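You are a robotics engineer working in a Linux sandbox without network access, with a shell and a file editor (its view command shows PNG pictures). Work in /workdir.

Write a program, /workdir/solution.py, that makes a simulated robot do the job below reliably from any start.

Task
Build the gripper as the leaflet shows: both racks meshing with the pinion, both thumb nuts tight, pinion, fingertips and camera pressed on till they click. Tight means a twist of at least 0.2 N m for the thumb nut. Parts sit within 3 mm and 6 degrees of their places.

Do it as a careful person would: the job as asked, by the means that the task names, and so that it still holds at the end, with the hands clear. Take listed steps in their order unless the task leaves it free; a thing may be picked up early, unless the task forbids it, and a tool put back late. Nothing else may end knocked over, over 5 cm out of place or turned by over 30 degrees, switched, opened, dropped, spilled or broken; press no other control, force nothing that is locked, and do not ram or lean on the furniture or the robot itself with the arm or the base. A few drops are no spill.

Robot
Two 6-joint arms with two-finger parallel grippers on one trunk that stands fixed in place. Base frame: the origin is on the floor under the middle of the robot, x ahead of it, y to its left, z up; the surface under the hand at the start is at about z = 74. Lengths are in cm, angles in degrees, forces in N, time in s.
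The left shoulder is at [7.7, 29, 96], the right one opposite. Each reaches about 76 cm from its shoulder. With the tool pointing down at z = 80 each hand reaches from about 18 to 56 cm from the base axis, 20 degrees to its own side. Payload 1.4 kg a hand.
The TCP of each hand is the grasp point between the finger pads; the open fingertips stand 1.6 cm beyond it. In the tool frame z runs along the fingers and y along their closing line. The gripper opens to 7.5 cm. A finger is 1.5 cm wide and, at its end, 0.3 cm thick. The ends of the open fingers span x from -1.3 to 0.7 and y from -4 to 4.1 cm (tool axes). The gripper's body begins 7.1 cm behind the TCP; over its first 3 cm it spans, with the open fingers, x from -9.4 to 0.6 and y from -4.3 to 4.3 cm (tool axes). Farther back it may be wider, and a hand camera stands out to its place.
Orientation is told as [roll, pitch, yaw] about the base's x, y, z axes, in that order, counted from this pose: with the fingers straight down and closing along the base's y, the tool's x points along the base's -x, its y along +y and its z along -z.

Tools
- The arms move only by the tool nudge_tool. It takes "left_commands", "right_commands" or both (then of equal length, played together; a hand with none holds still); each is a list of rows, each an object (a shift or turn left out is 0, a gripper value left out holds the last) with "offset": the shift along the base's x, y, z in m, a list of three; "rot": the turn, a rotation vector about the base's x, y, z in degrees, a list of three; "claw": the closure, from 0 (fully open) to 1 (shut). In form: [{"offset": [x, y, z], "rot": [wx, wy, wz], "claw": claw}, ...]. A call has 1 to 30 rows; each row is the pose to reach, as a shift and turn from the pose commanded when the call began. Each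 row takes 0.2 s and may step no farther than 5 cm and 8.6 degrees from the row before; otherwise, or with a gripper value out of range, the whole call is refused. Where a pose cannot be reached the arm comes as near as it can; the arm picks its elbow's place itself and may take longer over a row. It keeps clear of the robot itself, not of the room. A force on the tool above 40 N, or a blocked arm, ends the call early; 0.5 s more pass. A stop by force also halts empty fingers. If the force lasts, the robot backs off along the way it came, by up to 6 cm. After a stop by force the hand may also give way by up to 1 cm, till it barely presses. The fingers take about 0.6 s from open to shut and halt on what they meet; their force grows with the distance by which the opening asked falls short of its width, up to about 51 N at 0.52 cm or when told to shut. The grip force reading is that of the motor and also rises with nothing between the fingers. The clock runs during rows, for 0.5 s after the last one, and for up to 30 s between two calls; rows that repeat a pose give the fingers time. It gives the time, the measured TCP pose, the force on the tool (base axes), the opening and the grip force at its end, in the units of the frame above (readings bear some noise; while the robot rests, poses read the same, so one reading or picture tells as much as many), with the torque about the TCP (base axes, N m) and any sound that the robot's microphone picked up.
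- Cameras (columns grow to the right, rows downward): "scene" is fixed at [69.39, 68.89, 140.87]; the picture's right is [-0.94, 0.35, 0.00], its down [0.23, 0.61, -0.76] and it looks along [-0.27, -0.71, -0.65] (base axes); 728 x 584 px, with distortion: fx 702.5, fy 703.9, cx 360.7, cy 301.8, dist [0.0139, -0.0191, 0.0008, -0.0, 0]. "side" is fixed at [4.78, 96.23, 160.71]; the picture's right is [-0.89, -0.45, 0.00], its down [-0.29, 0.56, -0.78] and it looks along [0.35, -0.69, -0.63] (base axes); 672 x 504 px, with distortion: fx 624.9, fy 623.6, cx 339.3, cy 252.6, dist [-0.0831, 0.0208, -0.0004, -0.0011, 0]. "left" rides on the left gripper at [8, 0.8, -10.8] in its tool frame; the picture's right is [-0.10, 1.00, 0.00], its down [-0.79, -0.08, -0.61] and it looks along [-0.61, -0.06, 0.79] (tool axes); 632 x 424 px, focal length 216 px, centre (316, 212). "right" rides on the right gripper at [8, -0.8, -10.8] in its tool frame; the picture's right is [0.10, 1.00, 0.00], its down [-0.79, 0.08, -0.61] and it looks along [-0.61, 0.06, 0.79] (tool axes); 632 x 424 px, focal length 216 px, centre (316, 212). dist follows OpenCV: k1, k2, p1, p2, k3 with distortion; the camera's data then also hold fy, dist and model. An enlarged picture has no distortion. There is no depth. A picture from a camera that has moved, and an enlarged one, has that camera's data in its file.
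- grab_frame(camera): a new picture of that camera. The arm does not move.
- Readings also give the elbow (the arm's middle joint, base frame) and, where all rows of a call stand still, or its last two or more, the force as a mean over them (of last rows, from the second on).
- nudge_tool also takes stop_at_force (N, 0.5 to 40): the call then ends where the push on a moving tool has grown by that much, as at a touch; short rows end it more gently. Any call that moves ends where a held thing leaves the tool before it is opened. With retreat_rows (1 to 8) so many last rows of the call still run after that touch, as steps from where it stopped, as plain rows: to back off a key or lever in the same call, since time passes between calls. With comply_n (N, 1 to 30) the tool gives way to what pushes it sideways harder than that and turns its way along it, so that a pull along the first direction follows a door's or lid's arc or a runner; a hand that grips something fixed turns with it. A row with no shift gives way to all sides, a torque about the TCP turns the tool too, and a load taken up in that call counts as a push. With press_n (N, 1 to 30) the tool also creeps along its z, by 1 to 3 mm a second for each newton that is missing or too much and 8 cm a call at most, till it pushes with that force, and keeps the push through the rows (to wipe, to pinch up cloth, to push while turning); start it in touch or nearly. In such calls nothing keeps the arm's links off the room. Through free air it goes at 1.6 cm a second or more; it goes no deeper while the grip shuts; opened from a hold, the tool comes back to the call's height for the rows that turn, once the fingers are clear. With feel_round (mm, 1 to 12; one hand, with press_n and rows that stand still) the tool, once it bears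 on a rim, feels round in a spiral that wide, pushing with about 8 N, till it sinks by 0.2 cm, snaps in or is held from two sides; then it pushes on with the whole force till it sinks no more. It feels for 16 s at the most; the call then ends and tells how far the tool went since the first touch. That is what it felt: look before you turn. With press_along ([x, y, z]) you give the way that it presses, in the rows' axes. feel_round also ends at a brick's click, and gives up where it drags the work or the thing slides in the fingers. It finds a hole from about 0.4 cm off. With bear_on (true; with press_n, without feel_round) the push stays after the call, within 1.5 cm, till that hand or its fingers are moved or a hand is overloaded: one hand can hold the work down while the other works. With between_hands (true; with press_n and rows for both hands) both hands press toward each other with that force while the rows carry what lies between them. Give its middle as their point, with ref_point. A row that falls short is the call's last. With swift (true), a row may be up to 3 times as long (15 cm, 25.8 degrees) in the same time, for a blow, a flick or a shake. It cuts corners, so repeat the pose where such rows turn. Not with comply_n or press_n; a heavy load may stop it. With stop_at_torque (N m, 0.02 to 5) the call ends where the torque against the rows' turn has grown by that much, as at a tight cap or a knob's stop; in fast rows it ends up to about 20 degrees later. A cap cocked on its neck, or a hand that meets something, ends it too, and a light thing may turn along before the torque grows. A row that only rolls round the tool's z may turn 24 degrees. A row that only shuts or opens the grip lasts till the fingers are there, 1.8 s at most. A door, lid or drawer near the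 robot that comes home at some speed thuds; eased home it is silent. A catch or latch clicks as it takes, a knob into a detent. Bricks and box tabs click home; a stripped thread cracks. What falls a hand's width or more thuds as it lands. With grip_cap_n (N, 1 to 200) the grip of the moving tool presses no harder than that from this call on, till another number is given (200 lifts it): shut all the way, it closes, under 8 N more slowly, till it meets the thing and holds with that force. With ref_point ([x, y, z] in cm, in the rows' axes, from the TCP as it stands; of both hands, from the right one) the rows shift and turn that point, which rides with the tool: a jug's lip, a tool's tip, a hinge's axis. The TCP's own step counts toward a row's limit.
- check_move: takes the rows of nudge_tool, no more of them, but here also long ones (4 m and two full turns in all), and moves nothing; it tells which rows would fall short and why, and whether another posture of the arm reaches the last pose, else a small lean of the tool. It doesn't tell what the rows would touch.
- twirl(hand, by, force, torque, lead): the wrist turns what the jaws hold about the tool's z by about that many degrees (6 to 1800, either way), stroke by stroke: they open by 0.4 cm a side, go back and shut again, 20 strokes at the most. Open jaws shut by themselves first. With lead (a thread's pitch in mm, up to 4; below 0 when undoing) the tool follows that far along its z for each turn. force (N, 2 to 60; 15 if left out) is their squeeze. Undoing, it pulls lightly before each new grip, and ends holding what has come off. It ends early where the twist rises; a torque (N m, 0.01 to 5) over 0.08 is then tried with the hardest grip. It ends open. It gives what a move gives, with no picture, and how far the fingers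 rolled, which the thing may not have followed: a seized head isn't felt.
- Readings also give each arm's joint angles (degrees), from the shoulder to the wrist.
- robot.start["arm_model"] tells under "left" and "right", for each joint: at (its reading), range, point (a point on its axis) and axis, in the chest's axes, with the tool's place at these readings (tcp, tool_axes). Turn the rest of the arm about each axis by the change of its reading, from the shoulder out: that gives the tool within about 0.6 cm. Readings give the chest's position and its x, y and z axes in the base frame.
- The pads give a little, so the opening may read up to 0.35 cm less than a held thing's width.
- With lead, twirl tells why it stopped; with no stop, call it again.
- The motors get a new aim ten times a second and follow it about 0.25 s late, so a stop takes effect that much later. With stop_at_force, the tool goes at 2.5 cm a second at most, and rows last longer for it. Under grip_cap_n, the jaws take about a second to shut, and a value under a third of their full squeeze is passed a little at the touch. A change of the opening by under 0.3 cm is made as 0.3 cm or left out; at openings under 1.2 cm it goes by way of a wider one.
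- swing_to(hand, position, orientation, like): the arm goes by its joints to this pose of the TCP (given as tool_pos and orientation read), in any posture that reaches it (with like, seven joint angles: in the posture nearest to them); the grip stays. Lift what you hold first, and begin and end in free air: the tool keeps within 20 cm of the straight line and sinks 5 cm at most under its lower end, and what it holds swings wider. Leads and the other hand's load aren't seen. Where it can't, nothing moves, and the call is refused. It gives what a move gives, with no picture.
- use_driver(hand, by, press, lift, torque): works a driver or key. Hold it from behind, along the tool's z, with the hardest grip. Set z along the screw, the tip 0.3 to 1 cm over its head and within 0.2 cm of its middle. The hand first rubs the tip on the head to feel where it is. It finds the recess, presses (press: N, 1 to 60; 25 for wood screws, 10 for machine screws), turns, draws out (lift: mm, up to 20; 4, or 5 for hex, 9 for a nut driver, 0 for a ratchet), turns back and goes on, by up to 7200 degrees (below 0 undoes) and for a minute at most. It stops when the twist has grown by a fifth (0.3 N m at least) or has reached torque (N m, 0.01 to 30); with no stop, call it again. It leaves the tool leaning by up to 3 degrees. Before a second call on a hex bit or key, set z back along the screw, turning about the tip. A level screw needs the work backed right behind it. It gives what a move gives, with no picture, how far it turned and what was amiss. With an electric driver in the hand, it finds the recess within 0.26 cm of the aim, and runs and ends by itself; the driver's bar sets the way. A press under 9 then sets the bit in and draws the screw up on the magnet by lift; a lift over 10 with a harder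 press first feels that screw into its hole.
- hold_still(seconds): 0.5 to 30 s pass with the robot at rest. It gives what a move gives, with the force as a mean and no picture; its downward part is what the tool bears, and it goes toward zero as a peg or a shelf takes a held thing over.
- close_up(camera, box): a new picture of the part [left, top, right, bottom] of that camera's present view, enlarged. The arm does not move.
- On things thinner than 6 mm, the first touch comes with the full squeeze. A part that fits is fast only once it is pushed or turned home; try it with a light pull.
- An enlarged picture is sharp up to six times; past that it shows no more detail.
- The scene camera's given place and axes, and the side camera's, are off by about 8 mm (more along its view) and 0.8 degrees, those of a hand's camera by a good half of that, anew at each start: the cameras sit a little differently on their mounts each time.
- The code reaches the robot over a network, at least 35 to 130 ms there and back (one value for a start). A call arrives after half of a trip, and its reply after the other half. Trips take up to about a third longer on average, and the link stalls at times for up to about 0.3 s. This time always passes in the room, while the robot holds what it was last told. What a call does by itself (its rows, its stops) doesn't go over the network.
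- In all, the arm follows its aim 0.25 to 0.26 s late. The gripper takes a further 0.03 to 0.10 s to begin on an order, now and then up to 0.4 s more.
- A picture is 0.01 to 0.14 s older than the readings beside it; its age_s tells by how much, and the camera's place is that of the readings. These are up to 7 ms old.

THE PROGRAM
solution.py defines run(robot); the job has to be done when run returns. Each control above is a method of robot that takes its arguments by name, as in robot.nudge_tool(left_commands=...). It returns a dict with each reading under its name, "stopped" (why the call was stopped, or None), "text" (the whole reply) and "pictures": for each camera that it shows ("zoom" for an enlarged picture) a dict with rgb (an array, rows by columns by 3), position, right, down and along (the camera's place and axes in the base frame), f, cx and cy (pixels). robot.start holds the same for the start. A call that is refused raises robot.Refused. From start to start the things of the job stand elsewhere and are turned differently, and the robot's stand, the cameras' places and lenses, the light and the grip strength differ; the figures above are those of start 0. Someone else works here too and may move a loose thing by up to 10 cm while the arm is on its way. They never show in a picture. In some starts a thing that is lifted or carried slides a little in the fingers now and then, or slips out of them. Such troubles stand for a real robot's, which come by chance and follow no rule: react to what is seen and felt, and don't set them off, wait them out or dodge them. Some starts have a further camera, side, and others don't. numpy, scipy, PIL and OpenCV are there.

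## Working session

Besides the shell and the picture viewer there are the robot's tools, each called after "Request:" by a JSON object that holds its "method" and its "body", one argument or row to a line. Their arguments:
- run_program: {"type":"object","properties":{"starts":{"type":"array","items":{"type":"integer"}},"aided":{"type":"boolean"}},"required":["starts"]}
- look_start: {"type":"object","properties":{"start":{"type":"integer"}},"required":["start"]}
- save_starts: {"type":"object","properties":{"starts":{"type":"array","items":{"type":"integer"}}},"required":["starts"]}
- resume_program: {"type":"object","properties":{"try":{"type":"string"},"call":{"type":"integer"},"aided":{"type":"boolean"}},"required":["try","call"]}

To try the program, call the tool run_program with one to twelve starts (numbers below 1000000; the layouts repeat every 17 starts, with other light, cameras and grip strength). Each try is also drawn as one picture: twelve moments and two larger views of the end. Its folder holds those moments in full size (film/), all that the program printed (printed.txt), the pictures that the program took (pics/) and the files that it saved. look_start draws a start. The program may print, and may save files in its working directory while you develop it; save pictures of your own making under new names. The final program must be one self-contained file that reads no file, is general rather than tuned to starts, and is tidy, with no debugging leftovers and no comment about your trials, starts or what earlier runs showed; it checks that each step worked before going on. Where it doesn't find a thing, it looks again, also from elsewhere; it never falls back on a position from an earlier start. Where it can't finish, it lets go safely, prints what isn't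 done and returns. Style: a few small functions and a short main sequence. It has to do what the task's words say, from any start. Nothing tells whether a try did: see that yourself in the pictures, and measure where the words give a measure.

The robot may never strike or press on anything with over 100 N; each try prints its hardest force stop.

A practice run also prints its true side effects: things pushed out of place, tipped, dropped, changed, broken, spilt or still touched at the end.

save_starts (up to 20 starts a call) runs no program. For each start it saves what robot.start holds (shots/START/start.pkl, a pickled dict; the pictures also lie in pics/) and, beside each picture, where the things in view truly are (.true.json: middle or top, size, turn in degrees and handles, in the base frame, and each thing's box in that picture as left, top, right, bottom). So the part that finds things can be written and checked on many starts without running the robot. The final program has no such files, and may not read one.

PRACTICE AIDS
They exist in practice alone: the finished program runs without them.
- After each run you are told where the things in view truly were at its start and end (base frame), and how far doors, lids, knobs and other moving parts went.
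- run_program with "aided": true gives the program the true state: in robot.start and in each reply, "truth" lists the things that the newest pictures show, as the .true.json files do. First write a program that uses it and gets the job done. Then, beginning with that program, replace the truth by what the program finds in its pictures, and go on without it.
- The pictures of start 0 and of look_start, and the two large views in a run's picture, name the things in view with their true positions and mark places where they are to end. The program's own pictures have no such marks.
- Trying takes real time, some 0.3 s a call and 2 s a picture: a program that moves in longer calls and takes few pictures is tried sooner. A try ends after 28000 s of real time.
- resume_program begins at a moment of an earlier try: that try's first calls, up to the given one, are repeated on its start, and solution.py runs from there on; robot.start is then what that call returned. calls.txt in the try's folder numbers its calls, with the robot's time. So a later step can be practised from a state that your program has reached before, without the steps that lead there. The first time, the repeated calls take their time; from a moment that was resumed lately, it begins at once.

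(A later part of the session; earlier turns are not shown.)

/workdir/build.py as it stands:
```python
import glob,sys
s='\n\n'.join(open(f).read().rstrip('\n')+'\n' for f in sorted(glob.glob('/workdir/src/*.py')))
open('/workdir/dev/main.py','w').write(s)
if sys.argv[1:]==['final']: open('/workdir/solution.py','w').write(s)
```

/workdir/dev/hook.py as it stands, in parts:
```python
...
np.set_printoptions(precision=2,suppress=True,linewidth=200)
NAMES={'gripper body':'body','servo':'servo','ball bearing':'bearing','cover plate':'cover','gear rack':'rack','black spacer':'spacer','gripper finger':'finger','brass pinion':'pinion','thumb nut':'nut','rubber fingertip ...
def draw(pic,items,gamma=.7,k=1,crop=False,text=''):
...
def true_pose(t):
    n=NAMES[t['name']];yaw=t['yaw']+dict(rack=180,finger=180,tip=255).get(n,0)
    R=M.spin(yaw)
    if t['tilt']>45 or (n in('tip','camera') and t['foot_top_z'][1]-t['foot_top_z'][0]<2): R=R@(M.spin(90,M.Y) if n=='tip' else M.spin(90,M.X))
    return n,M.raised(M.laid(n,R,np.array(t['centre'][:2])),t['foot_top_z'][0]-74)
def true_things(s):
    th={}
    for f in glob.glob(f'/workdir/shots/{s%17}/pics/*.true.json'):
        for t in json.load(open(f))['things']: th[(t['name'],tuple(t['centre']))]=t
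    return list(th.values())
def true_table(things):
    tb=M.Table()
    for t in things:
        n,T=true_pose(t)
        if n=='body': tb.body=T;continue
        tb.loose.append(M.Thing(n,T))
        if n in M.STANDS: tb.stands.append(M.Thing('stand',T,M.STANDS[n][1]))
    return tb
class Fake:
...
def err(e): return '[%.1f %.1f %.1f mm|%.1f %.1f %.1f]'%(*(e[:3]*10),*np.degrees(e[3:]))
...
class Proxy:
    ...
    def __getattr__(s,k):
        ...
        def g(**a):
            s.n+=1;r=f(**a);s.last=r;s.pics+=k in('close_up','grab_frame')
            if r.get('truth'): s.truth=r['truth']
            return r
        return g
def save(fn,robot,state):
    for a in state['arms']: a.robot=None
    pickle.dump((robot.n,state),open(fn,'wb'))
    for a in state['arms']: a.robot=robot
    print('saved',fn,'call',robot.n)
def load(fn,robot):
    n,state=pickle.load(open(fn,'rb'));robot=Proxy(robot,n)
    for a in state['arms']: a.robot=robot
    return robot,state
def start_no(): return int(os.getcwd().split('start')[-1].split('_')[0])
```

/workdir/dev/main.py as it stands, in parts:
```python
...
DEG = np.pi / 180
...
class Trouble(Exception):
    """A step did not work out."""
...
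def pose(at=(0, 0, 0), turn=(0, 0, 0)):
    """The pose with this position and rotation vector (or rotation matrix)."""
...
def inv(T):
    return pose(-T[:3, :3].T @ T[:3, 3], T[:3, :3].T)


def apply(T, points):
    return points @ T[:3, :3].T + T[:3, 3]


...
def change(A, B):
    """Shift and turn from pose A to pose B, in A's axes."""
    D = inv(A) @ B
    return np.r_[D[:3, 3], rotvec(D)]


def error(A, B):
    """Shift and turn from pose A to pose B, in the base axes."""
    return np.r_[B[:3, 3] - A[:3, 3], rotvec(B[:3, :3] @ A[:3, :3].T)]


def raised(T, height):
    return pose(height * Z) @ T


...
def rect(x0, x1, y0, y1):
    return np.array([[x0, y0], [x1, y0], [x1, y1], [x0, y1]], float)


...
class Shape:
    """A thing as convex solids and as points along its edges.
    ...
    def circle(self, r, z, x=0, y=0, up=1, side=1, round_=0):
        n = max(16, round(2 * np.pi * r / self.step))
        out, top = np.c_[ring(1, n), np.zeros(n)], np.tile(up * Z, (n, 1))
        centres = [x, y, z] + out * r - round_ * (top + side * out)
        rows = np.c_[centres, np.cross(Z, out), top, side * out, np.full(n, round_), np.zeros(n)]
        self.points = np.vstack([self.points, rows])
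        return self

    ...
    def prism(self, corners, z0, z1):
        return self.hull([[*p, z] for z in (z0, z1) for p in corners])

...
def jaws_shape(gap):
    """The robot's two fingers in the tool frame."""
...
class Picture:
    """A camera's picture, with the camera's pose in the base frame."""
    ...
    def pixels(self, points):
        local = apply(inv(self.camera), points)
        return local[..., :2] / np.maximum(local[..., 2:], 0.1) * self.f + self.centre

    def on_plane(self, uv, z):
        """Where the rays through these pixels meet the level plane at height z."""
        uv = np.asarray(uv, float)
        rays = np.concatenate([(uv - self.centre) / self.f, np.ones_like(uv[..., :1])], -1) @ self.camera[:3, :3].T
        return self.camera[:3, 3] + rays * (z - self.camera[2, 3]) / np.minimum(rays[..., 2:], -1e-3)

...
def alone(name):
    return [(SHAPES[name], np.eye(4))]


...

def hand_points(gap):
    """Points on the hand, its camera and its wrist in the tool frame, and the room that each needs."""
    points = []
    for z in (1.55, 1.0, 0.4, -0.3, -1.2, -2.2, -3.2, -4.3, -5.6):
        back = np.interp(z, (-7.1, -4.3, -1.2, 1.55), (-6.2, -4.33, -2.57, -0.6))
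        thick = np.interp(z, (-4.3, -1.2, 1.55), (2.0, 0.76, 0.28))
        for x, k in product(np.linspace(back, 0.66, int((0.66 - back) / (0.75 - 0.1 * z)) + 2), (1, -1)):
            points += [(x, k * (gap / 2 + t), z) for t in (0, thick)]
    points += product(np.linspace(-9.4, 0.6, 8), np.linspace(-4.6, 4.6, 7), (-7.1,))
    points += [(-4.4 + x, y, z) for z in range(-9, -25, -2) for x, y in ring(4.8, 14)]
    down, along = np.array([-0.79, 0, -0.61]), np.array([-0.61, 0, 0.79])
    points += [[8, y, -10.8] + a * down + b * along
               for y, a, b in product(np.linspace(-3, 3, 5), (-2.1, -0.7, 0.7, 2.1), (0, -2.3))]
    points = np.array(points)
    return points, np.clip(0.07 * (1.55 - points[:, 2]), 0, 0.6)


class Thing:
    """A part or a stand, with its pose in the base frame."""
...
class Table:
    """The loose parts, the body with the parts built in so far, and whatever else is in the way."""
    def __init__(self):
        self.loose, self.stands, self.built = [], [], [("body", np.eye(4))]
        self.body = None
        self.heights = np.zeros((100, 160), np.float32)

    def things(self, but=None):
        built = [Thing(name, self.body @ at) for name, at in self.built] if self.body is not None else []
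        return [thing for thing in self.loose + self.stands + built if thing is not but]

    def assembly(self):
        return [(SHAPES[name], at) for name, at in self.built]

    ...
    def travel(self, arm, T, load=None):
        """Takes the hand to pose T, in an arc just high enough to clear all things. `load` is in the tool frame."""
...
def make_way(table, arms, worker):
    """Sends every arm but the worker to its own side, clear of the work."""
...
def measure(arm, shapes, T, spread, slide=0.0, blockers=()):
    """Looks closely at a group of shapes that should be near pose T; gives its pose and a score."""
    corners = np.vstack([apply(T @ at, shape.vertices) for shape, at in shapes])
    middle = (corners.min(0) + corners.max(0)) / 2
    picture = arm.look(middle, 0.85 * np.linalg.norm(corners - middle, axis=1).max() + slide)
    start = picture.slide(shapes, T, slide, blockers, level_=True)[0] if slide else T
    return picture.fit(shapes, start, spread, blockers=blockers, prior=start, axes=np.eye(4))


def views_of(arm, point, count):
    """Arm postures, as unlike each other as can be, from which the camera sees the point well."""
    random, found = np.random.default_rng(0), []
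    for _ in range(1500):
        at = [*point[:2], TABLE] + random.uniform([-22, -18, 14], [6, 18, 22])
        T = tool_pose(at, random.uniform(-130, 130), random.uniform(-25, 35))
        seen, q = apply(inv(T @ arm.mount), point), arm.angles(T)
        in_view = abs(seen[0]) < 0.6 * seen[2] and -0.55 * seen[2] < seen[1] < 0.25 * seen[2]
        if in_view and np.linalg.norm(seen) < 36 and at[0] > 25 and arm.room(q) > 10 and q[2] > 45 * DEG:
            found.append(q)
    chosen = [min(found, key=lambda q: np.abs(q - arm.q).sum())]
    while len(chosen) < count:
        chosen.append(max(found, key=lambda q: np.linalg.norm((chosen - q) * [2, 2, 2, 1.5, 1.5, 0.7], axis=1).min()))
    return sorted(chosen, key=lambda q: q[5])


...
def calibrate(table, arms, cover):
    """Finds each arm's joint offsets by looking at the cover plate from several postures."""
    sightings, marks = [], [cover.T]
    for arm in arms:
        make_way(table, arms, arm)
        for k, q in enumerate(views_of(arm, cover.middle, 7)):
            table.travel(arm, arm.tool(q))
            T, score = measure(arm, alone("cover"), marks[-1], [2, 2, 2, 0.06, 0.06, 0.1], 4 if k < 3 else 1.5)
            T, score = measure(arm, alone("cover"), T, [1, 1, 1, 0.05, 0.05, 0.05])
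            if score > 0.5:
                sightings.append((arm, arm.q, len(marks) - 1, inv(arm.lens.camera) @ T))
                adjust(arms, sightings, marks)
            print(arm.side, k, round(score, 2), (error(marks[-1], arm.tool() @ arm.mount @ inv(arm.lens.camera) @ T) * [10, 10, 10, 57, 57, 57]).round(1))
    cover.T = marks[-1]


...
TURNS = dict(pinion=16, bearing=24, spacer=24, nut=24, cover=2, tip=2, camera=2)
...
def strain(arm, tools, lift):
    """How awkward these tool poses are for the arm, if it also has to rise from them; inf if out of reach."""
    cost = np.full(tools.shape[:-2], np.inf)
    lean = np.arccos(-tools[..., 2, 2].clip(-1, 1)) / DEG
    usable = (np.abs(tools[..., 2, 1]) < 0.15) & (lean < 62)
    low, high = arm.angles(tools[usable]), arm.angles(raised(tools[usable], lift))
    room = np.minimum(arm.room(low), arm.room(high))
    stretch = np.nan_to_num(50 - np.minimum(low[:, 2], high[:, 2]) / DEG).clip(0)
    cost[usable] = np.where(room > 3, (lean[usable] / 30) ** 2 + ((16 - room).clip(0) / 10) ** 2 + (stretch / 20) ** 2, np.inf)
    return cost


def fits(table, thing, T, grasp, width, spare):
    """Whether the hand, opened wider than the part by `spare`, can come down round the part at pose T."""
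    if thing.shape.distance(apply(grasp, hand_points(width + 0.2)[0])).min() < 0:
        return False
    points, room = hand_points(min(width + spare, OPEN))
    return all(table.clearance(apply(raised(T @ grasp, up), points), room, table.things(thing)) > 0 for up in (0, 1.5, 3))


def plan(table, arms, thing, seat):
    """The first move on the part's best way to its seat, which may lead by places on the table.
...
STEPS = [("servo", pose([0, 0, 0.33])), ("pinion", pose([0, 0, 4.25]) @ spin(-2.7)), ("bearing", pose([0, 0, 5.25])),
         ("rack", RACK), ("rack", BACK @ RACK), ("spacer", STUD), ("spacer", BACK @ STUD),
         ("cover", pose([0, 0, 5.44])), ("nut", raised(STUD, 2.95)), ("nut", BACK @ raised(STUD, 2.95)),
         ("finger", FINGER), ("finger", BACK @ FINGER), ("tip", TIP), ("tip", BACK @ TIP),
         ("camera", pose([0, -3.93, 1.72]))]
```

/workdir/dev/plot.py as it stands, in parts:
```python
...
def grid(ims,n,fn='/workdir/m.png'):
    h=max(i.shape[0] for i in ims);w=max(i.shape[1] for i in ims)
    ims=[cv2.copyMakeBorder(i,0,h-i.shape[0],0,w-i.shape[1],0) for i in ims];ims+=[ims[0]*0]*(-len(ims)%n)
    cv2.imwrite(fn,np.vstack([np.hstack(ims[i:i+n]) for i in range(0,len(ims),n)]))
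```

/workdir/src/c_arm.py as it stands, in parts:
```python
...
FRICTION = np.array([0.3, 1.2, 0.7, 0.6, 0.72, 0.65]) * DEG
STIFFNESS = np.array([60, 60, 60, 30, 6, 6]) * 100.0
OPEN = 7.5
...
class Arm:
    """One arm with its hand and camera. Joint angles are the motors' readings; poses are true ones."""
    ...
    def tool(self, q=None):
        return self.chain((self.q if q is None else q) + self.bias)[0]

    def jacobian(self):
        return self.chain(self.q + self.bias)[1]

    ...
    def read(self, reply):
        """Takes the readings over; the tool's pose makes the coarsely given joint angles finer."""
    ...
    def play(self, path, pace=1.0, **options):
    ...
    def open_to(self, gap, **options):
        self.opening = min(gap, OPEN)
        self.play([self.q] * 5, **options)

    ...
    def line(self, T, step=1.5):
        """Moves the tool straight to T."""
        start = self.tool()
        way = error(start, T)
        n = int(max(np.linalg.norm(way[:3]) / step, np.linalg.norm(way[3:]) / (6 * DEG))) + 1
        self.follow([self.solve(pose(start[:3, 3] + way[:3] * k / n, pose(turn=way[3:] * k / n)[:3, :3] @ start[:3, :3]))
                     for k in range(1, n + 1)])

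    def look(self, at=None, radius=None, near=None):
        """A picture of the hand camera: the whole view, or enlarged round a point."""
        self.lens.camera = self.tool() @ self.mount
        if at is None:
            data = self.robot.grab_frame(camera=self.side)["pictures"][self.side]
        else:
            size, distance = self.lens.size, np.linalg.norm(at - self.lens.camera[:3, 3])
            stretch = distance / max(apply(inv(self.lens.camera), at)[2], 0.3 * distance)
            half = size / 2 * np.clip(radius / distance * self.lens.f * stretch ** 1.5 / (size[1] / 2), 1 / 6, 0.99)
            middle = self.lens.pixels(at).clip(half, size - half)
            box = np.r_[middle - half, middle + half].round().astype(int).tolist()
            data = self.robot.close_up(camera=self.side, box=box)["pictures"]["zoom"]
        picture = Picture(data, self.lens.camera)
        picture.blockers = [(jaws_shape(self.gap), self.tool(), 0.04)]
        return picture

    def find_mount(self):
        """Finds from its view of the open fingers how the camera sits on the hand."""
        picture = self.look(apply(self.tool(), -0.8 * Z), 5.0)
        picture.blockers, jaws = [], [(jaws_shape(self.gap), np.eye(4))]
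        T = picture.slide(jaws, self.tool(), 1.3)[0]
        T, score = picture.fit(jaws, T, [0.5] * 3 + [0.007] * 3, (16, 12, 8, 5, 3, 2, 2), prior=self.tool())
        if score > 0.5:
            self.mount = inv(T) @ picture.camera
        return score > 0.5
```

View /workdir/m.png

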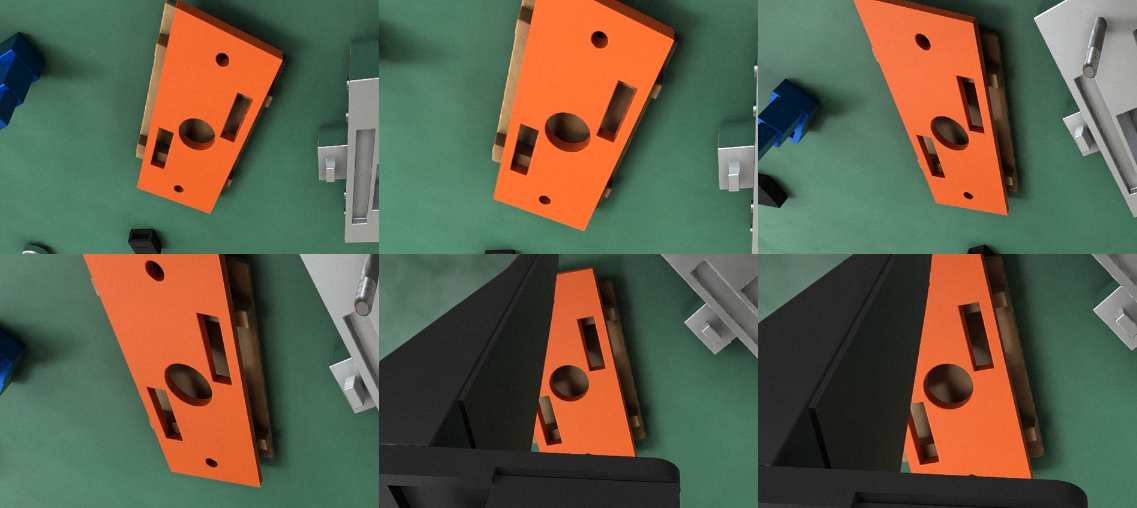

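```bash
cd /workdir && python3 - <<'E'
s=open('src/c_arm.py').read()
a=s.index('    def look(');b=s.index('    def find_mount')
s=s[:a]+'''    def settle(self, T, tolerance=(0.15, 0.15, 0.12)):
        """Works off what friction has left of the way to T, with the outer joints alone as it gets less."""
        for tries in range(5):
            miss = error(self.tool(), T)
            if np.all(np.abs(miss[:3]) < tolerance) and np.linalg.norm(miss[3:]) < 1.5 * DEG:
                return
            weights = np.array([1, 1, 1, 8, 8, 8])
            J, free = self.jacobian() * weights[:, None], np.ones(6, bool)
            while free.any():
                step = np.zeros(6)
                step[free] = np.linalg.lstsq(J[:, free], miss * weights, rcond=None)[0]
                share = np.where(free, np.abs(step) / LEAST_STEP, 9)
                if share.min() > 0.75:
                    break
                free[share.argmin()] = False
            step = np.sign(step) * np.maximum(np.abs(step), LEAST_STEP) * free
            self.play([self.q + step + np.sign(step) * FRICTION] * 3 + [self.q + step])

    def look(self, points=None, margin=0.5):
        """A picture of the hand camera: the whole view, or enlarged round these points."""
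        self.lens.camera = self.tool() @ self.mount
        if points is None:
            data = self.robot.grab_frame(camera=self.side)["pictures"][self.side]
        else:
            uv, size = self.lens.pixels(points), self.lens.size
            depth = max(apply(inv(self.lens.camera), points)[:, 2].mean(), 5)
            half = size / 2 * np.clip(((np.ptp(uv, axis=0) + 2 * margin * self.lens.f / depth) / size).max(), 1 / 6, 0.99)
            middle = ((uv.min(0) + uv.max(0)) / 2).clip(half, size - half)
            box = np.r_[middle - half, middle + half].round().astype(int).tolist()
            data = self.robot.close_up(camera=self.side, box=box)["pictures"]["zoom"]
        picture = Picture(data, self.lens.camera)
        picture.blockers = [(jaws_shape(self.gap), self.tool(), 0.04)]
        return picture

'''+s[b:]
s=s.replace("self.look(apply(self.tool(), -0.8 * Z), 5.0)","self.look(apply(self.tool(), np.array([[0, -5.5, 1.5], [0, 5.5, 1.5], [0, -5.5, -3.5], [0, 5.5, -3.5]])), 1)")
s=s.replace("STIFFNESS =","LEAST_STEP = np.array([0.25, 0.65, 0.35, 0.45, 0.22, 0.3]) * DEG\nSTIFFNESS =")
open('src/c_arm.py','w').write(s)
s=open('src/e_find.py').read()
a=s.index('    corners = np.vstack([apply(T @ at');b=s.index('def views_of')
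s=s[:a]+'''    picture = arm.look(np.vstack([apply(T @ at, shape.vertices) for shape, at in shapes]), 0.5 + slide)
    start = picture.slide(shapes, T, slide, blockers, level_=True)[0] if slide else T
    reaches = (24, 16, 12, 8, 5, 3, 2, 2)[2 * (spread[0] < 1):]
    return picture.fit(shapes, start, spread, reaches, blockers, start, np.eye(4))


'''+s[b:]
s=s.replace("abs(seen[0]) < 0.6 * seen[2] and -0.55 * seen[2] < seen[1] < 0.25 * seen[2]","abs(seen[0]) < 0.6 * seen[2] and -0.55 * seen[2] < seen[1] < -0.05 * seen[2]")
s=s.replace("            T, score = measure(arm, alone(\"cover\"), T, [1, 1, 1, 0.05, 0.05, 0.05])\n","")
open('src/e_find.py','w').write(s)
E
cat > src/g_job.py <<'E'
# ---------------------------------------------------------------- moving parts

def blockers_near(table, thing):
    return [(other.shape, other.T, 0.1) for other in table.things(thing)
            if np.linalg.norm(other.middle - thing.middle) < 14 and other.name != "stand"]


def pick(table, arm, thing, grasp, width):
    """Takes the part from the table; gives it as held, with its pose in the tool frame."""
    shapes, blockers = alone(thing.name), blockers_near(table, thing)
    turn = 1e-3 if TURNS.get(thing.name) == 24 and thing.T[2, 2] > 0.9 else 0.1
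    top = apply(thing.T, thing.shape.vertices)[:, 2].max() - apply(thing.T @ grasp, 1.55 * Z)[2]
    arm.opening = min(width + 1.8, OPEN)
    table.travel(arm, raised(thing.T @ grasp, top + 3.0))
    for height, slide in ((top + 0.6, 2.0), (0, 0.5)):
        T, score = measure(arm, shapes, thing.T, [0.4, 0.4, 0.15, 0.006, 0.006, turn], slide, blockers)
        log("pick", thing.name, score, error(thing.T, T))
        if score < 0.3:
            raise Trouble(f"the {thing.name} is not where it was")
        thing.T = T
        arm.line(raised(T @ grasp, height))
    log("arrive", error(arm.tool(), thing.T @ grasp))
    arm.settle(thing.T @ grasp)
    log("settled", error(arm.tool(), thing.T @ grasp))
    arm.open_to(0)
    held = Thing(thing.name, inv(arm.tool()) @ thing.T)
    held.T = pose([0, -(held.T @ grasp)[1, 3], 0]) @ held.T
    log("gap", arm.gap, width)
    table.loose.remove(thing)
    arm.line(raised(arm.tool(), 3.5))
    T, score = measure(arm, shapes, arm.tool() @ held.T, [0.15, 0.15, 0.15, 0.03, 0.03, 0.03])
    log("held", score, change(held.T, inv(arm.tool()) @ T))
    held.T = inv(arm.tool()) @ T
    return held


def find_body(table, arm, held=None, slide=0.0):
    blockers = [(held.shape, arm.tool() @ held.T, 0.08)] if held else []
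    T, score = measure(arm, table.assembly(), table.body, [0.4, 0.4, 0.3, 0.015, 0.015, 0.05], slide, blockers)
    log("body", score, error(table.body, T))
    if score < 0.35:
        raise Trouble("the body is not where it was")
    table.body = T


def log(*items):
    print(*(f"[{' '.join(f'{v:.1f}' for v in i * np.repeat([10, 1 / DEG], 3))}]" if np.shape(i) == (6,) else
            round(i, 2) if isinstance(i, float) else i for i in items))
E
cat >> dev/hook.py <<'E'
FITS=[]
_fit=M.Picture.fit
def fit(self,shapes,T,*a,**k):
    r=_fit(self,shapes,T,*a,**k)
    if KEEP[0]: FITS.append((self,shapes,r[0],r[1]))
    return r
KEEP=[False];M.Picture.fit=fit
def sheet(fn='fits.png',n=4,w=380,sel=slice(None)):
    from plot import grid
    ims=[]
    for i,(p,sh,T,sc) in list(enumerate(FITS))[sel]:
        im=draw(p,[(s,T@at) for s,at in sh],crop=True)[::-1,::-1];k=min(w/im.shape[1],w*.75/im.shape[0]);im=cv2.resize(im,None,fx=k,fy=k,interpolation=cv2.INTER_AREA)
        cv2.putText(im,f'{i} {sc:.2f}',(3,14),0,.45,(255,255,255),1,cv2.LINE_AA);ims.append(im)
    if ims: grid(ims,n,fn)
def rel(robot,name,near=None):
    "true centre of a part in the body frame"
    b=[t for t in robot.truth if t['name']=='gripper body']
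    if not b: return None
    B=true_pose(b[0])[1];o=[]
    for t in robot.truth:
        if NAMES.get(t['name'])==name:
            c=M.apply(M.inv(B),np.array(t['centre']))
            if np.linalg.norm(c[:2])<9: o.append('(%.2f %.2f foot %.1f top %.1f yaw %.0f tilt %.0f)'%(c[0],c[1],t['foot_top_z'][0]-74,t['foot_top_z'][1]-74,(t['yaw']-b[0]['yaw']+180)%360-180,t['tilt']))
    return ' '.join(o)+' body %s %s'%(b[0]['centre'],b[0]['yaw'])
E
cat > solution.py <<'E'
import sys; sys.path.insert(0,'/workdir/dev')
from hook import *
from main import *
def run(robot):
    robot=Proxy(robot);t0=time.time()
    arms=[M.Arm(robot,h) for h in('left','right')];tb=true_table(true_things(start_no()))
    print([a.find_mount() for a in arms])
    cover=[t for t in tb.loose if t.name=='cover'][0];T0=cover.T
    M.calibrate(tb,arms,cover)
    D=cover.T@inv(T0)
    for t in tb.loose+tb.stands:
        if t is not cover: t.T=D@t.T
    tb.body=D@tb.body
    print('cover err',err(M.error(T0,cover.T)),[np.degrees(a.bias) for a in arms],time.time()-t0)
    save('cal.pkl',robot,dict(arms=arms,table=tb));KEEP[0]=True
    try:
        name,at=STEPS[0];th=[t for t in tb.loose if t.name==name][0]
        arm,th.T,grasp,width,goal,last=plan(tb,arms,th,tb.body@at);print(arm.side,last,plan.info)
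        make_way(tb,arms,arm)
        held=pick(tb,arm,th,grasp,width)
        tb.travel(arm,raised(goal@inv(held.T),5.5),held)
        find_body(tb,arm,held,1.5)
        arm.line(raised(tb.body@at@inv(held.T),3.2))
        find_body(tb,arm,held)
        log('miss',error(arm.tool()@held.T,raised(tb.body@at,3.2)))
        arm.settle(raised(tb.body@at@inv(held.T),3.2),(.06,.06,.2))
        log('miss',error(arm.tool()@held.T,raised(tb.body@at,3.2)))
        find_body(tb,arm,held)
        log('miss',error(arm.tool()@held.T,raised(tb.body@at,3.2)));print(rel(robot,name))
        save('hover.pkl',robot,dict(arms=arms,table=tb,held=held,side=arm.side))
    except Trouble as e: print('trouble',e)
    sheet();print(time.time()-t0)
E
python3 build.py
```

```text
(no output)
```

Request:
{"method": "run_program", "body": {
  "starts": [2],
  "aided": true
}}

```text
start 2: the program ran to its end; ended at 100 s after 39 calls; force stops 0; side effects: none; picture: runs/013_start2/film.png
truly, at the start (base frame, cm): gripper body middle [42.4, 6.4, 77.8], turned 95.0 degrees; servo middle [19.2, 18.3, 76.2], turned -134.0 degrees; ball bearing middle [31.4, 20.1, 75.5], turned -87.0 degrees; cover plate middle [37.6, -13.4, 75.7], turned 21.0 degrees; gear rack middle [37.7, 26.6, 76.4], turned -72.0 degrees; black spacer middle [22.4, -8.3, 75.1], turned -41.0 degrees; gripper finger middle [28.2, 4.6, 77.0], turned -169.0 degrees; gear rack middle [27.2, 15.8, 76.4], turned -179.0 degrees; black spacer middle [44.2, 32.2, 75.1], turned -70.0 degrees; gripper finger middle [35.1, -30.2, 77.0], turned 83.0 degrees; brass pinion middle [37.1, 16.9, 74.9], turned 140.0 degrees; thumb nut middle [22.5, 8.3, 74.6], turned 122.0 degrees; rubber fingertip middle [51.4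, -12.7, 74.7], turned -119.0 degrees; thumb nut middle [28.3, -1.3, 74.6], turned -4.0 degrees; rubber fingertip middle [17.6, -4.4, 74.7], turned -50.0 degrees; wrist camera middle [50.6, -4.8, 74.8], turned -73.0 degrees
truly, at the end (base frame, cm): gripper body middle [42.4, 6.4, 77.8], turned 95.0 degrees; servo middle [19.2, 18.3, 76.2], turned -134.0 degrees; ball bearing middle [31.4, 20.1, 75.5], turned -87.0 degrees; cover plate middle [37.6, -13.4, 75.7], turned 21.0 degrees; gear rack middle [37.7, 26.6, 76.4], turned -72.0 degrees; black spacer middle [22.4, -8.3, 75.1], turned -41.0 degrees; gripper finger middle [28.2, 4.6, 77.0], turned -169.0 degrees; gear rack middle [27.2, 15.8, 76.4], turned -179.0 degrees; black spacer middle [44.2, 32.2, 75.1], turned -70.0 degrees; gripper finger middle [35.1, -30.2, 77.0], turned 83.0 degrees; brass pinion middle [37.1, 16.9, 74.9], turned 140.0 degrees; thumb nut middle [22.5, 8.3, 74.6], turned 122.0 degrees; rubber fingertip middle [51.4, -12.7, 74.7], turned -119.0 degrees; thumb nut middle [28.3, -1.3, 74.6], turned -4.0 degrees; rubber fingertip middle [17.6, -4.4, 74.7], turned -50.0 degrees; wrist camera middle [50.6, -4.8, 74.8], turned -73.0 degrees
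[True, True]
left 0 0.88 [-0. -0. -0. -0. -0. -0.]
left 1 0.88 [ 0.7 -0.1  0.6  0.1  0.1  0.1]
left 2 0.88 [ 0.5 -0.4 -0.5 -0.1 -0.1  0.1]
left 3 0.86 [-0.4 -0.8 -0.7  0.   0.1  0.1]
left 4 0.86 [ 1.  -1.6  1.9 -0.3 -0.   0.1]
left 5 0.83 [-4.  -0.2 -1.1 -0.3  0.5 -0.1]
left 6 0.83 [ 0.7  0.7  0.1 -0.3  0.  -0.1]
right 0 0.9 [ 0.   0.2  0.1 -0.1  0.  -0.1]
right 1 0.89 [-0.4 -0.4  0.2  0.   0.1  0.1]
right 2 0.85 [ 0.6 -0.8 -1.1  0.   0.3 -0.2]
right 3 0.84 [ 0.4 -1.  -1.4  0.1  0.2 -0.1]
right 4 0.87 [ 0.   0.4  0.3 -0.   0.1 -0.2]
right 5 0.89 [-2.5  0.3 -0.1  0.7  0.4  0. ]
right 6 0.87 [-1.2  3.6 -0.1  0.5  0.3  0.2]
cover err [3.6 0.6 0.0 mm|0.0 0.0 0.8] [array([-1.1 ,  0.49,  0.13,  0.33, -0.58,  1.41]), array([ 0.31,  0.1 ,  0.03, -1.42, -0.17, -3.09])] 51.229318618774414
saved cal.pkl call 34
left True (np.float64(4.0000000000000036), 1, 2)
pick servo 0.23 [-0.3 1.1 -0.8 0.0 0.0 -0.2]
trouble the servo is not where it was
63.70583510398865
```

```bash
cd /workdir; ls runs/013_start2/pics | tail -3; python3 - <<'E'
import sys;sys.path.insert(0,'dev')
from plot import *;import glob
f=sorted(glob.glob('runs/013_start2/pics/*zoom*.png'))
grid([cv2.imread(f[-1])[::-1,::-1].copy(),cv2.imread('runs/013_start2/fits.png')],2)
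E
```

```text
045_zoom.png
052_zoom.json
052_zoom.png
```

View /workdir/m.png

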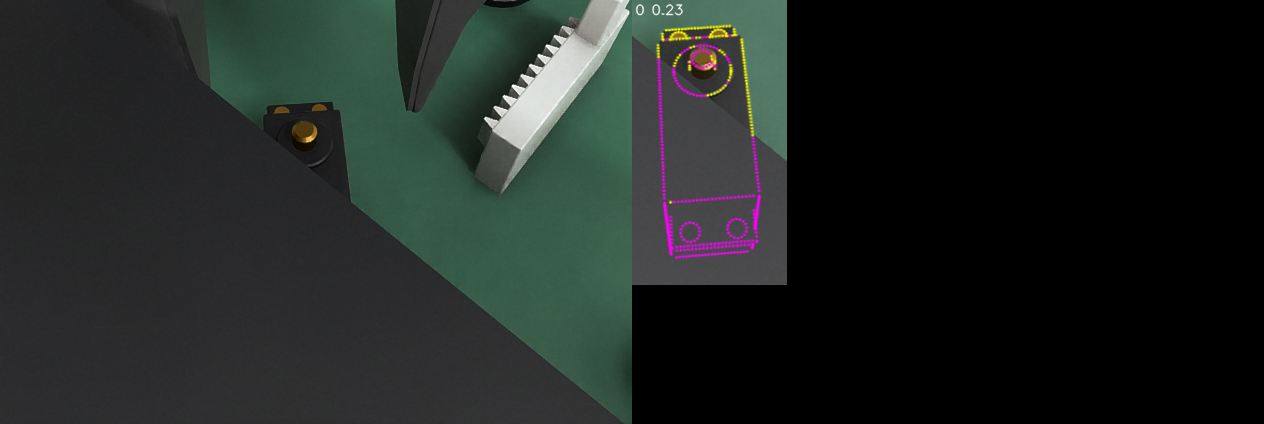

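```bash
cd /workdir && python3 - <<'E'
import sys;sys.path.insert(0,'dev')
from plot import *;import glob
grid([cv2.resize((255*(cv2.imread(f)/255.)**.55).astype(np.uint8),(640,500)) for f in ('start0/pics/000_side.png','start0/pics/000_scene.png')],2)
E
cat runs/013_start2/pics/052_zoom.json | tr -d ' \n'; echo; cat start0/pics/000_side.json | tr -d ' \n'
```

```text
{"position":[12.83,13.09,93.75],"right":[-0.63,0.7764,-0.0142],"down":[0.6036,0.5012,0.62],"along":[0.4886,0.382,-0.7844],"f":738.8,"cx":307.5,"cy":381.1,"age_s":0.039}
{"position":[4.78,96.23,160.71],"right":[-0.8909,-0.4542,0.0],"down":[-0.2864,0.5618,-0.7761],"along":[0.3525,-0.6915,-0.6306],"f":624.9,"cx":339.3,"cy":252.6,"fy":623.6,"dist":[-0.0831,0.0208,-0.0004,-0.0011,0],"model":"radial","age_s":0.054}
```

View /workdir/m.png

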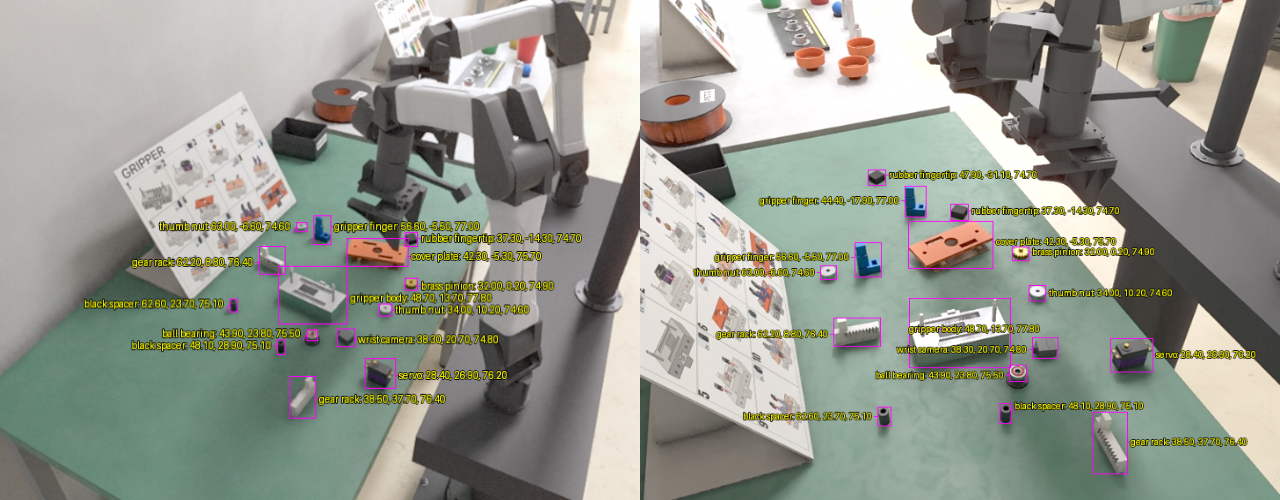

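```bash
cd /workdir && python3 - <<'E'
import sys,json;sys.path.insert(0,'dev')
from hook import *
def pic(f):
    d=json.load(open(f+'.json'));d['rgb']=cv2.imread(f+'.png')[...,::-1];return M.Picture(d),d
p,_=pic('runs/013_start2/pics/052_zoom');s,d=pic('start0/pics/000_side');c,_=pic('start0/pics/000_scene')
K=np.array([[d['f'],0,d['cx']],[0,d['f'],d['cy']],[0,0,1]])
uv=cv2.undistortPoints(np.array([[[415*1.05,444*1.008]],[[415*1.05,466*1.008]],[[492*1.05,290*1.008]]]),K,np.array(d['dist']),P=K)[:,0]
for z in(86,88,89,90,92):
    print(z,p.on_plane([[631-350,423-202],[631-60,423-0]],z)[:,:2].ravel(),s.on_plane(uv,z)[:,:2].ravel(),c.on_plane([[(1010-640)*728/640,75*584/500],[727,345*584/500]],z)[:,:2].ravel())
a=M.Arm(Fake(0),'left');print(a.pivots)
E
```

```text
86 [16.04 15.17 15.89 20.16] [15.2  46.33 13.98 49.58 13.38 10.07] [ 14.   -45.41  16.93  37.01]
88 [15.21 14.63 15.1  18.34] [14.92 47.66 13.73 50.83 13.15 12.38] [ 16.02 -41.24  18.84  38.17]
89 [14.8  14.37 14.71 17.43] [14.78 48.33 13.61 51.45 13.04 13.53] [ 17.03 -39.16  19.8   38.75]
90 [14.38 14.1  14.31 16.51] [14.64 49.   13.49 52.07 12.92 14.69] [ 18.04 -37.08  20.75  39.33]
92 [13.56 13.56 13.52 14.69] [14.36 50.33 13.24 53.32 12.69 16.99] [ 20.06 -32.91  22.67  40.5 ]
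[[  6.    30.    91.91]
 [  7.72  28.98  96.  ]
 [ 13.45  25.57 121.54]
 [ 35.12  12.7  120.5 ]
 [ 38.52  10.68 113.1 ]
 [ 35.14  12.71 109.57]]
```

```bash
cd /workdir && python3 - <<'E'
s=open('src/d_world.py').read()
s=s.replace("self.loose, self.stands, self.built = [], [], [(\"body\", np.eye(4))]","self.loose, self.built = [], [(\"body\", np.eye(4))]\n        self.stands = [Thing(\"plank\", np.eye(4), Shape(50).prism(rect(-15, PLANK, -52, 52), 84, 91.5))]")
s=s.replace("def hand_points","PLANK = 15.5  # the front edge of the board that carries the arms\n\n\ndef hand_points",1)
open('src/d_world.py','w').write(s)
s=open('src/f_plan.py').read()
s=s.replace("usable = (np.abs(tools[..., 2, 1]) < 0.15) & (lean < 62)","camera = tools[..., 0, :3] @ arm.mount[:3, 3] + tools[..., 0, 3]\n    usable = (np.abs(tools[..., 2, 1]) < 0.15) & (lean < 62) & (camera > PLANK + 1)")
open('src/f_plan.py','w').write(s)
s=open('src/g_job.py').read()
s=s.replace('other.name != "stand"','other not in table.stands')
open('src/g_job.py','w').write(s)
s=open('solution.py').read()
s=s.replace("    print([a.find_mount()","""    r=robot.close_up(camera='scene',box=[380,20,640,230]) if 0 else None
    print([a.find_mount()""")
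open('solution.py','w').write(s)
E
cat > solution.py <<'E'
import sys; sys.path.insert(0,'/workdir/dev')
from hook import *
from main import *
def run(robot):
    robot,S=load('/workdir/runs/013_start2/cal.pkl',robot);t0=time.time();arms,tb=S['arms'],S['table'];KEEP[0]=True
    tb.stands+=Table().stands
    try:
        name,at=STEPS[0];th=[t for t in tb.loose if t.name==name][0]
        arm,th.T,grasp,width,goal,last=plan(tb,arms,th,tb.body@at);print(arm.side,last,plan.info)
        make_way(tb,arms,arm)
        held=pick(tb,arm,th,grasp,width)
        tb.travel(arm,raised(goal@inv(held.T),5.5),held)
        find_body(tb,arm,held,1.5)
        arm.line(raised(tb.body@at@inv(held.T),3.2))
        find_body(tb,arm,held)
        log('miss',error(arm.tool()@held.T,raised(tb.body@at,3.2)))
        arm.settle(raised(tb.body@at@inv(held.T),3.2),(.06,.06,.2))
        log('miss',error(arm.tool()@held.T,raised(tb.body@at,3.2)))
        find_body(tb,arm,held)
        log('miss',error(arm.tool()@held.T,raised(tb.body@at,3.2)));print(rel(robot,name))
        p=Picture(robot.grab_frame(camera='scene')['pictures']['scene']);uv=p.pixels(apply(arm.tool(),np.array([0,0,-8.])))
        z=Picture(robot.close_up(camera='scene',box=[int(v) for v in np.r_[uv-[150,120],uv+[150,120]].clip(0)])['pictures']['zoom'])
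        im=(255*(z.rgb[...,::-1]/255.)**.5).astype(np.uint8).copy()
        for u in z.pixels(apply(arm.tool(),hand_points(arm.gap)[0])): cv2.circle(im,tuple(u.astype(int)),1,(0,255,255),-1)
        cv2.imwrite('hand.png',im)
        save('hover.pkl',robot,dict(arms=arms,table=tb,held=held,side=arm.side))
    except Trouble as e: print('trouble',e)
    sheet();print(time.time()-t0)
E
python3 build.py
```

```text
(no output)
```

Request:
{"method": "resume_program", "body": {
  "try": "013_start2",
  "call": 34,
  "aided": true
}}

```text
start 2: the program ran to its end; ended at 119 s after 18 calls; force stops 0; side effects: grip servo is still touched; picture: runs/014_start2/film.png
truly, at the start (base frame, cm): gripper body middle [42.4, 6.4, 77.8], turned 95.0 degrees; servo middle [19.2, 18.3, 76.2], turned -134.0 degrees; ball bearing middle [31.4, 20.1, 75.5], turned -87.0 degrees; cover plate middle [37.6, -13.4, 75.7], turned 21.0 degrees; gear rack middle [37.7, 26.6, 76.4], turned -72.0 degrees; black spacer middle [22.4, -8.3, 75.1], turned -41.0 degrees; gripper finger middle [28.2, 4.6, 77.0], turned -169.0 degrees; gear rack middle [27.2, 15.8, 76.4], turned -179.0 degrees; black spacer middle [44.2, 32.2, 75.1], turned -70.0 degrees; gripper finger middle [35.1, -30.2, 77.0], turned 83.0 degrees; brass pinion middle [37.1, 16.9, 74.9], turned 140.0 degrees; thumb nut middle [22.5, 8.3, 74.6], turned 122.0 degrees; rubber fingertip middle [51.4, -12.7, 74.7], turned -119.0 degrees; thumb nut middle [28.3, -1.3, 74.6], turned -4.0 degrees; rubber fingertip middle [17.6, -4.4, 74.7], turned -50.0 degrees; wrist camera middle [50.6, -4.8, 74.8], turned -73.0 degrees
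truly, at the end (base frame, cm): gripper body middle [42.4, 6.4, 77.8], turned 95.0 degrees; servo middle [51.1, 25.4, 81.8], turned -90.0 degrees; ball bearing middle [31.4, 20.1, 75.5], turned -87.0 degrees; cover plate middle [37.6, -13.4, 75.7], turned 21.0 degrees; gear rack middle [37.7, 26.6, 76.4], turned -72.0 degrees; black spacer middle [22.4, -8.3, 75.1], turned -41.0 degrees; gripper finger middle [28.2, 4.6, 77.0], turned -169.0 degrees; gear rack middle [27.2, 15.8, 76.4], turned -179.0 degrees; black spacer middle [44.2, 32.2, 75.1], turned -70.0 degrees; gripper finger middle [35.1, -30.2, 77.0], turned 83.0 degrees; brass pinion middle [37.1, 16.9, 74.9], turned 140.0 degrees; thumb nut middle [22.5, 8.3, 74.6], turned 122.0 degrees; rubber fingertip middle [51.4, -12.7, 74.7], turned -119.0 degrees; thumb nut middle [28.3, -1.3, 74.6], turned -4.0 degrees; rubber fingertip middle [17.6, -4.4, 74.7], turned -50.0 degrees; wrist camera middle [50.6, -4.8, 74.8], turned -73.0 degrees
left False (np.float64(12.500000000000005), 2, 19)
pick servo 0.71 [-3.3 1.3 -1.0 -0.1 0.2 -0.1]
pick servo 0.69 [-0.0 0.1 -0.6 0.1 0.5 -0.0]
arrive [-7.6 -9.3 2.0 -0.2 0.9 -1.2]
settled [-4.0 -8.8 1.3 -0.3 0.3 -1.2]
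gap 1.92 2.0
held 0.22 [0.3 -0.2 -0.7 -0.6 0.3 3.3]
body 0.79 [-4.4 1.7 -3.8 -0.1 0.4 -0.4]
trouble the left arm cannot reach
25.94584369659424
```

```bash
cd /workdir; cat runs/014_start2/calls.txt | tail -20 | tr '\n' ';'
```

```text
33 81.0 s nudge_tool;34 81.1 s close_up;35 88.0 s nudge_tool;36 91.5 s nudge_tool;37 96.5 s nudge_tool;38 96.5 s close_up;39 98.8 s nudge_tool;40 98.8 s close_up;41 100.6 s nudge_tool;42 102.0 s nudge_tool;43 103.4 s nudge_tool;44 104.7 s nudge_tool;45 106.1 s nudge_tool;46 107.5 s nudge_tool;47 109.0 s nudge_tool;48 111.0 s nudge_tool;49 111.0 s close_up;50 117.6 s nudge_tool;51 119.4 s nudge_tool;52 119.4 s close_up;
```

View /workdir/runs/014_start2/fits.png

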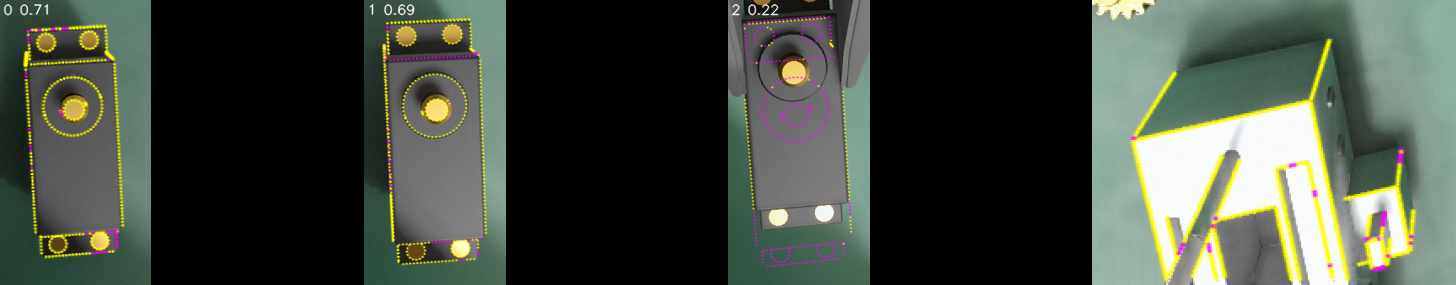

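```bash
cd /workdir && python3 - <<'E'
s=open('dev/hook.py').read()
s=s.replace("            if r.get('truth'): s.truth=r['truth']\n","""            if r.get('truth'): s.truth=r['truth']
            with open('replies.txt','a') as o: o.write(f"#{s.n} {k} {({x:y for x,y in a.items() if 'commands' not in x})} rows={len(a.get('left_commands',a.get('right_commands',[])))}\\n{r['text']}\\n")
""")
open('dev/hook.py','w').write(s)
s=open('solution.py').read()
s=s.replace("        tb.travel(arm,raised(goal@inv(held.T),5.5),held)\n","        raise Trouble('end')\n")
open('solution.py','w').write(s)
E
```

```text
(no output)
```

Request:
{"method": "resume_program", "body": {
  "try": "013_start2",
  "call": 34
}}

```text
start 2: the program ran to its end; ended at 111 s after 15 calls; force stops 0; side effects: grip servo is still touched; picture: runs/015_start2/film.png
truly, at the start (base frame, cm): gripper body middle [42.4, 6.4, 77.8], turned 95.0 degrees; servo middle [19.2, 18.3, 76.2], turned -134.0 degrees; ball bearing middle [31.4, 20.1, 75.5], turned -87.0 degrees; cover plate middle [37.6, -13.4, 75.7], turned 21.0 degrees; gear rack middle [37.7, 26.6, 76.4], turned -72.0 degrees; black spacer middle [22.4, -8.3, 75.1], turned -41.0 degrees; gripper finger middle [28.2, 4.6, 77.0], turned -169.0 degrees; gear rack middle [27.2, 15.8, 76.4], turned -179.0 degrees; black spacer middle [44.2, 32.2, 75.1], turned -70.0 degrees; gripper finger middle [35.1, -30.2, 77.0], turned 83.0 degrees; brass pinion middle [37.1, 16.9, 74.9], turned 140.0 degrees; thumb nut middle [22.5, 8.3, 74.6], turned 122.0 degrees; rubber fingertip middle [51.4, -12.7, 74.7], turned -119.0 degrees; thumb nut middle [28.3, -1.3, 74.6], turned -4.0 degrees; rubber fingertip middle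 [17.6, -4.4, 74.7], turned -50.0 degrees; wrist camera middle [50.6, -4.8, 74.8], turned -73.0 degrees
truly, at the end (base frame, cm): gripper body middle [42.4, 6.4, 77.8], turned 95.0 degrees; servo middle [20.7, 19.6, 79.4], turned -129.0 degrees; ball bearing middle [31.4, 20.1, 75.5], turned -87.0 degrees; cover plate middle [37.6, -13.4, 75.7], turned 21.0 degrees; gear rack middle [37.7, 26.6, 76.4], turned -72.0 degrees; black spacer middle [22.4, -8.3, 75.1], turned -41.0 degrees; gripper finger middle [28.2, 4.6, 77.0], turned -169.0 degrees; gear rack middle [27.2, 15.8, 76.4], turned -179.0 degrees; black spacer middle [44.2, 32.2, 75.1], turned -70.0 degrees; gripper finger middle [35.1, -30.2, 77.0], turned 83.0 degrees; brass pinion middle [37.1, 16.9, 74.9], turned 140.0 degrees; thumb nut middle [22.5, 8.3, 74.6], turned 122.0 degrees; rubber fingertip middle [51.4, -12.7, 74.7], turned -119.0 degrees; thumb nut middle [28.3, -1.3, 74.6], turned -4.0 degrees; rubber fingertip middle [17.6, -4.4, 74.7], turned -50.0 degrees; wrist camera middle [50.6, -4.8, 74.8], turned -73.0 degrees
left False (np.float64(12.500000000000005), 2, 19)
pick servo 0.69 [-3.1 1.2 -1.3 -0.1 0.3 -0.1]
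pick servo 0.71 [-0.4 0.3 -0.6 0.2 0.6 -0.1]
arrive [-8.0 -9.0 1.8 -0.2 1.0 -1.4]
settled [-5.1 -8.0 1.5 -0.3 0.5 -1.2]
gap 1.92 2.0
held 0.24 [-0.8 0.2 -0.7 0.0 0.1 3.3]
trouble end
15.79946494102478
```

```bash
cd /workdir; awk '/^#(35|41|42) /{p=1} /^#(36|43) /{p=0} p' runs/015_start2/replies.txt | cut -c1-400 | head -60; echo; grep -v -E '^(#|t:|left_|right_|chest)' runs/015_start2/replies.txt | cut -c1-250 | sort | uniq -c | head
```

```text
#35 nudge_tool {} rows=30
t: 87.9
left_tool_pos: [20.02, 54.25, 98.24]
left_orientation: [1.0, -10.7, 58.6]
left_wrist_force: [0.0, -0.2, 0.3]
left_torque: [0.0, 0.0, 0.01]
left_finger_gap: 7.5
left_grip_force: 0.0
left_joint angles: [-59.4, 1.4, 0.0, 101.8, 66.1, 90.8, -0.7]
left_elbow: [7.32, 32.29, 122.4]
right_tool_pos: [32.98, -42.56, 95.77]
right_orientation: [-5.0, -8.4, -55.6]
right_wrist_force: [5.7, -2.2, 1.1]
right_torque: [-0.06, -0.04, -0.08]
right_finger_gap: 7.5
right_grip_force: 0.0
right_joint angles: [-24.4, 9.6, 0.0, 98.4, 67.4, 98.7, 31.2]
right_elbow: [11.81, -32.61, 121.99]
right joints allow a turn about the tool's z of: [90.0, -160.0]
chest position: [-0.0, -0.01, 95.99]
chest axes: [[1.0, 0.0, 0.0], [0.0, 1.0, 0.0], [0.0, 0.0, 1.0]]
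#41 nudge_tool {} rows=6
t: 100.3
left_tool_pos: [20.31, 19.81, 78.03]
left_orientation: [-1.6, 43.7, 44.5]
left_wrist_force: [0.3, 0.8, -0.1]
left_torque: [-0.01, 0.04, 0.01]
left_finger_gap: 3.8
left_grip_force: 0.1
left_joint angles: [-1.0, 39.4, 0.0, 131.5, 42.8, 60.3, 34.9]
left_elbow: [24.8, 30.3, 116.41]
right_tool_pos: [19.73, -53.37, 98.18]
right_orientation: [0.3, -8.6, -63.4]
right_wrist_force: [0.5, 0.4, 0.7]
right_torque: [0.02, 0.08, -0.04]
right_finger_gap: 7.5
right_grip_force: 0.1
right_joint angles: [-60.0, 1.4, 0.0, 101.9, 68.1, 90.2, 3.3]
right_elbow: [7.28, -32.31, 122.4]
left joints allow a turn about the tool's z of: [160.0, -50.0]
chest position: [-0.0, -0.01, 95.99]
chest axes: [[1.0, 0.0, 0.0], [0.0, 1.0, 0.0], [0.0, 0.0, 1.0]]
#42 nudge_tool {} rows=4
t: 101.7
left_tool_pos: [20.25, 19.79, 78.03]
left_orientation: [-1.4, 43.8, 44.7]
left_wrist_force: [-1.0, 0.9, 0.7]
left_torque: [0.05, 0.02, -0.02]
left_finger_gap: 3.8
left_grip_force: 0.1
left_joint angles: [-0.9, 39.4, 0.0, 131.6, 42.8, 60.3, 35.1]
left_elbow: [24.8, 30.3, 116.41]
right_tool_pos: [19.73, -53.37, 98.18]
right_orientation: [0.3, -8.6, -63.4]
right_wrist_force: [0.4, 0.3, 0.5]
right_torque: [0.01, 0.02, -0.05]
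right_finger_gap: 7.5
right_grip_force: 0.1
right_joint angles: [-60.0, 1.4, 0.0, 101.9, 68.1, 90.2, 3.3]
right_elbow: [7.28, -32.31, 122.4]

      1 3.53 times; it has an f, cx and cy of its own
      1 4.36 times; it has an f, cx and cy of its own
      1 4.65 times; it has an f, cx and cy of its own
      1 left hand out of reach, approached as far as the arm can: row 22 (row 22: the arm would meet the robot's body; short by 1.8 cm and 3.0 degrees)
      8 left joints allow a turn about the tool's z of: [160.0, -50.0]
      1 left joints allow a turn about the tool's z of: [160.0, -60.0]
      1 left joints allow a turn about the tool's z of: [160.0, -70.0]
      1 right joints allow a turn about the tool's z of: [120.0, -130.0]
      1 right joints allow a turn about the tool's z of: [90.0, -160.0]
```

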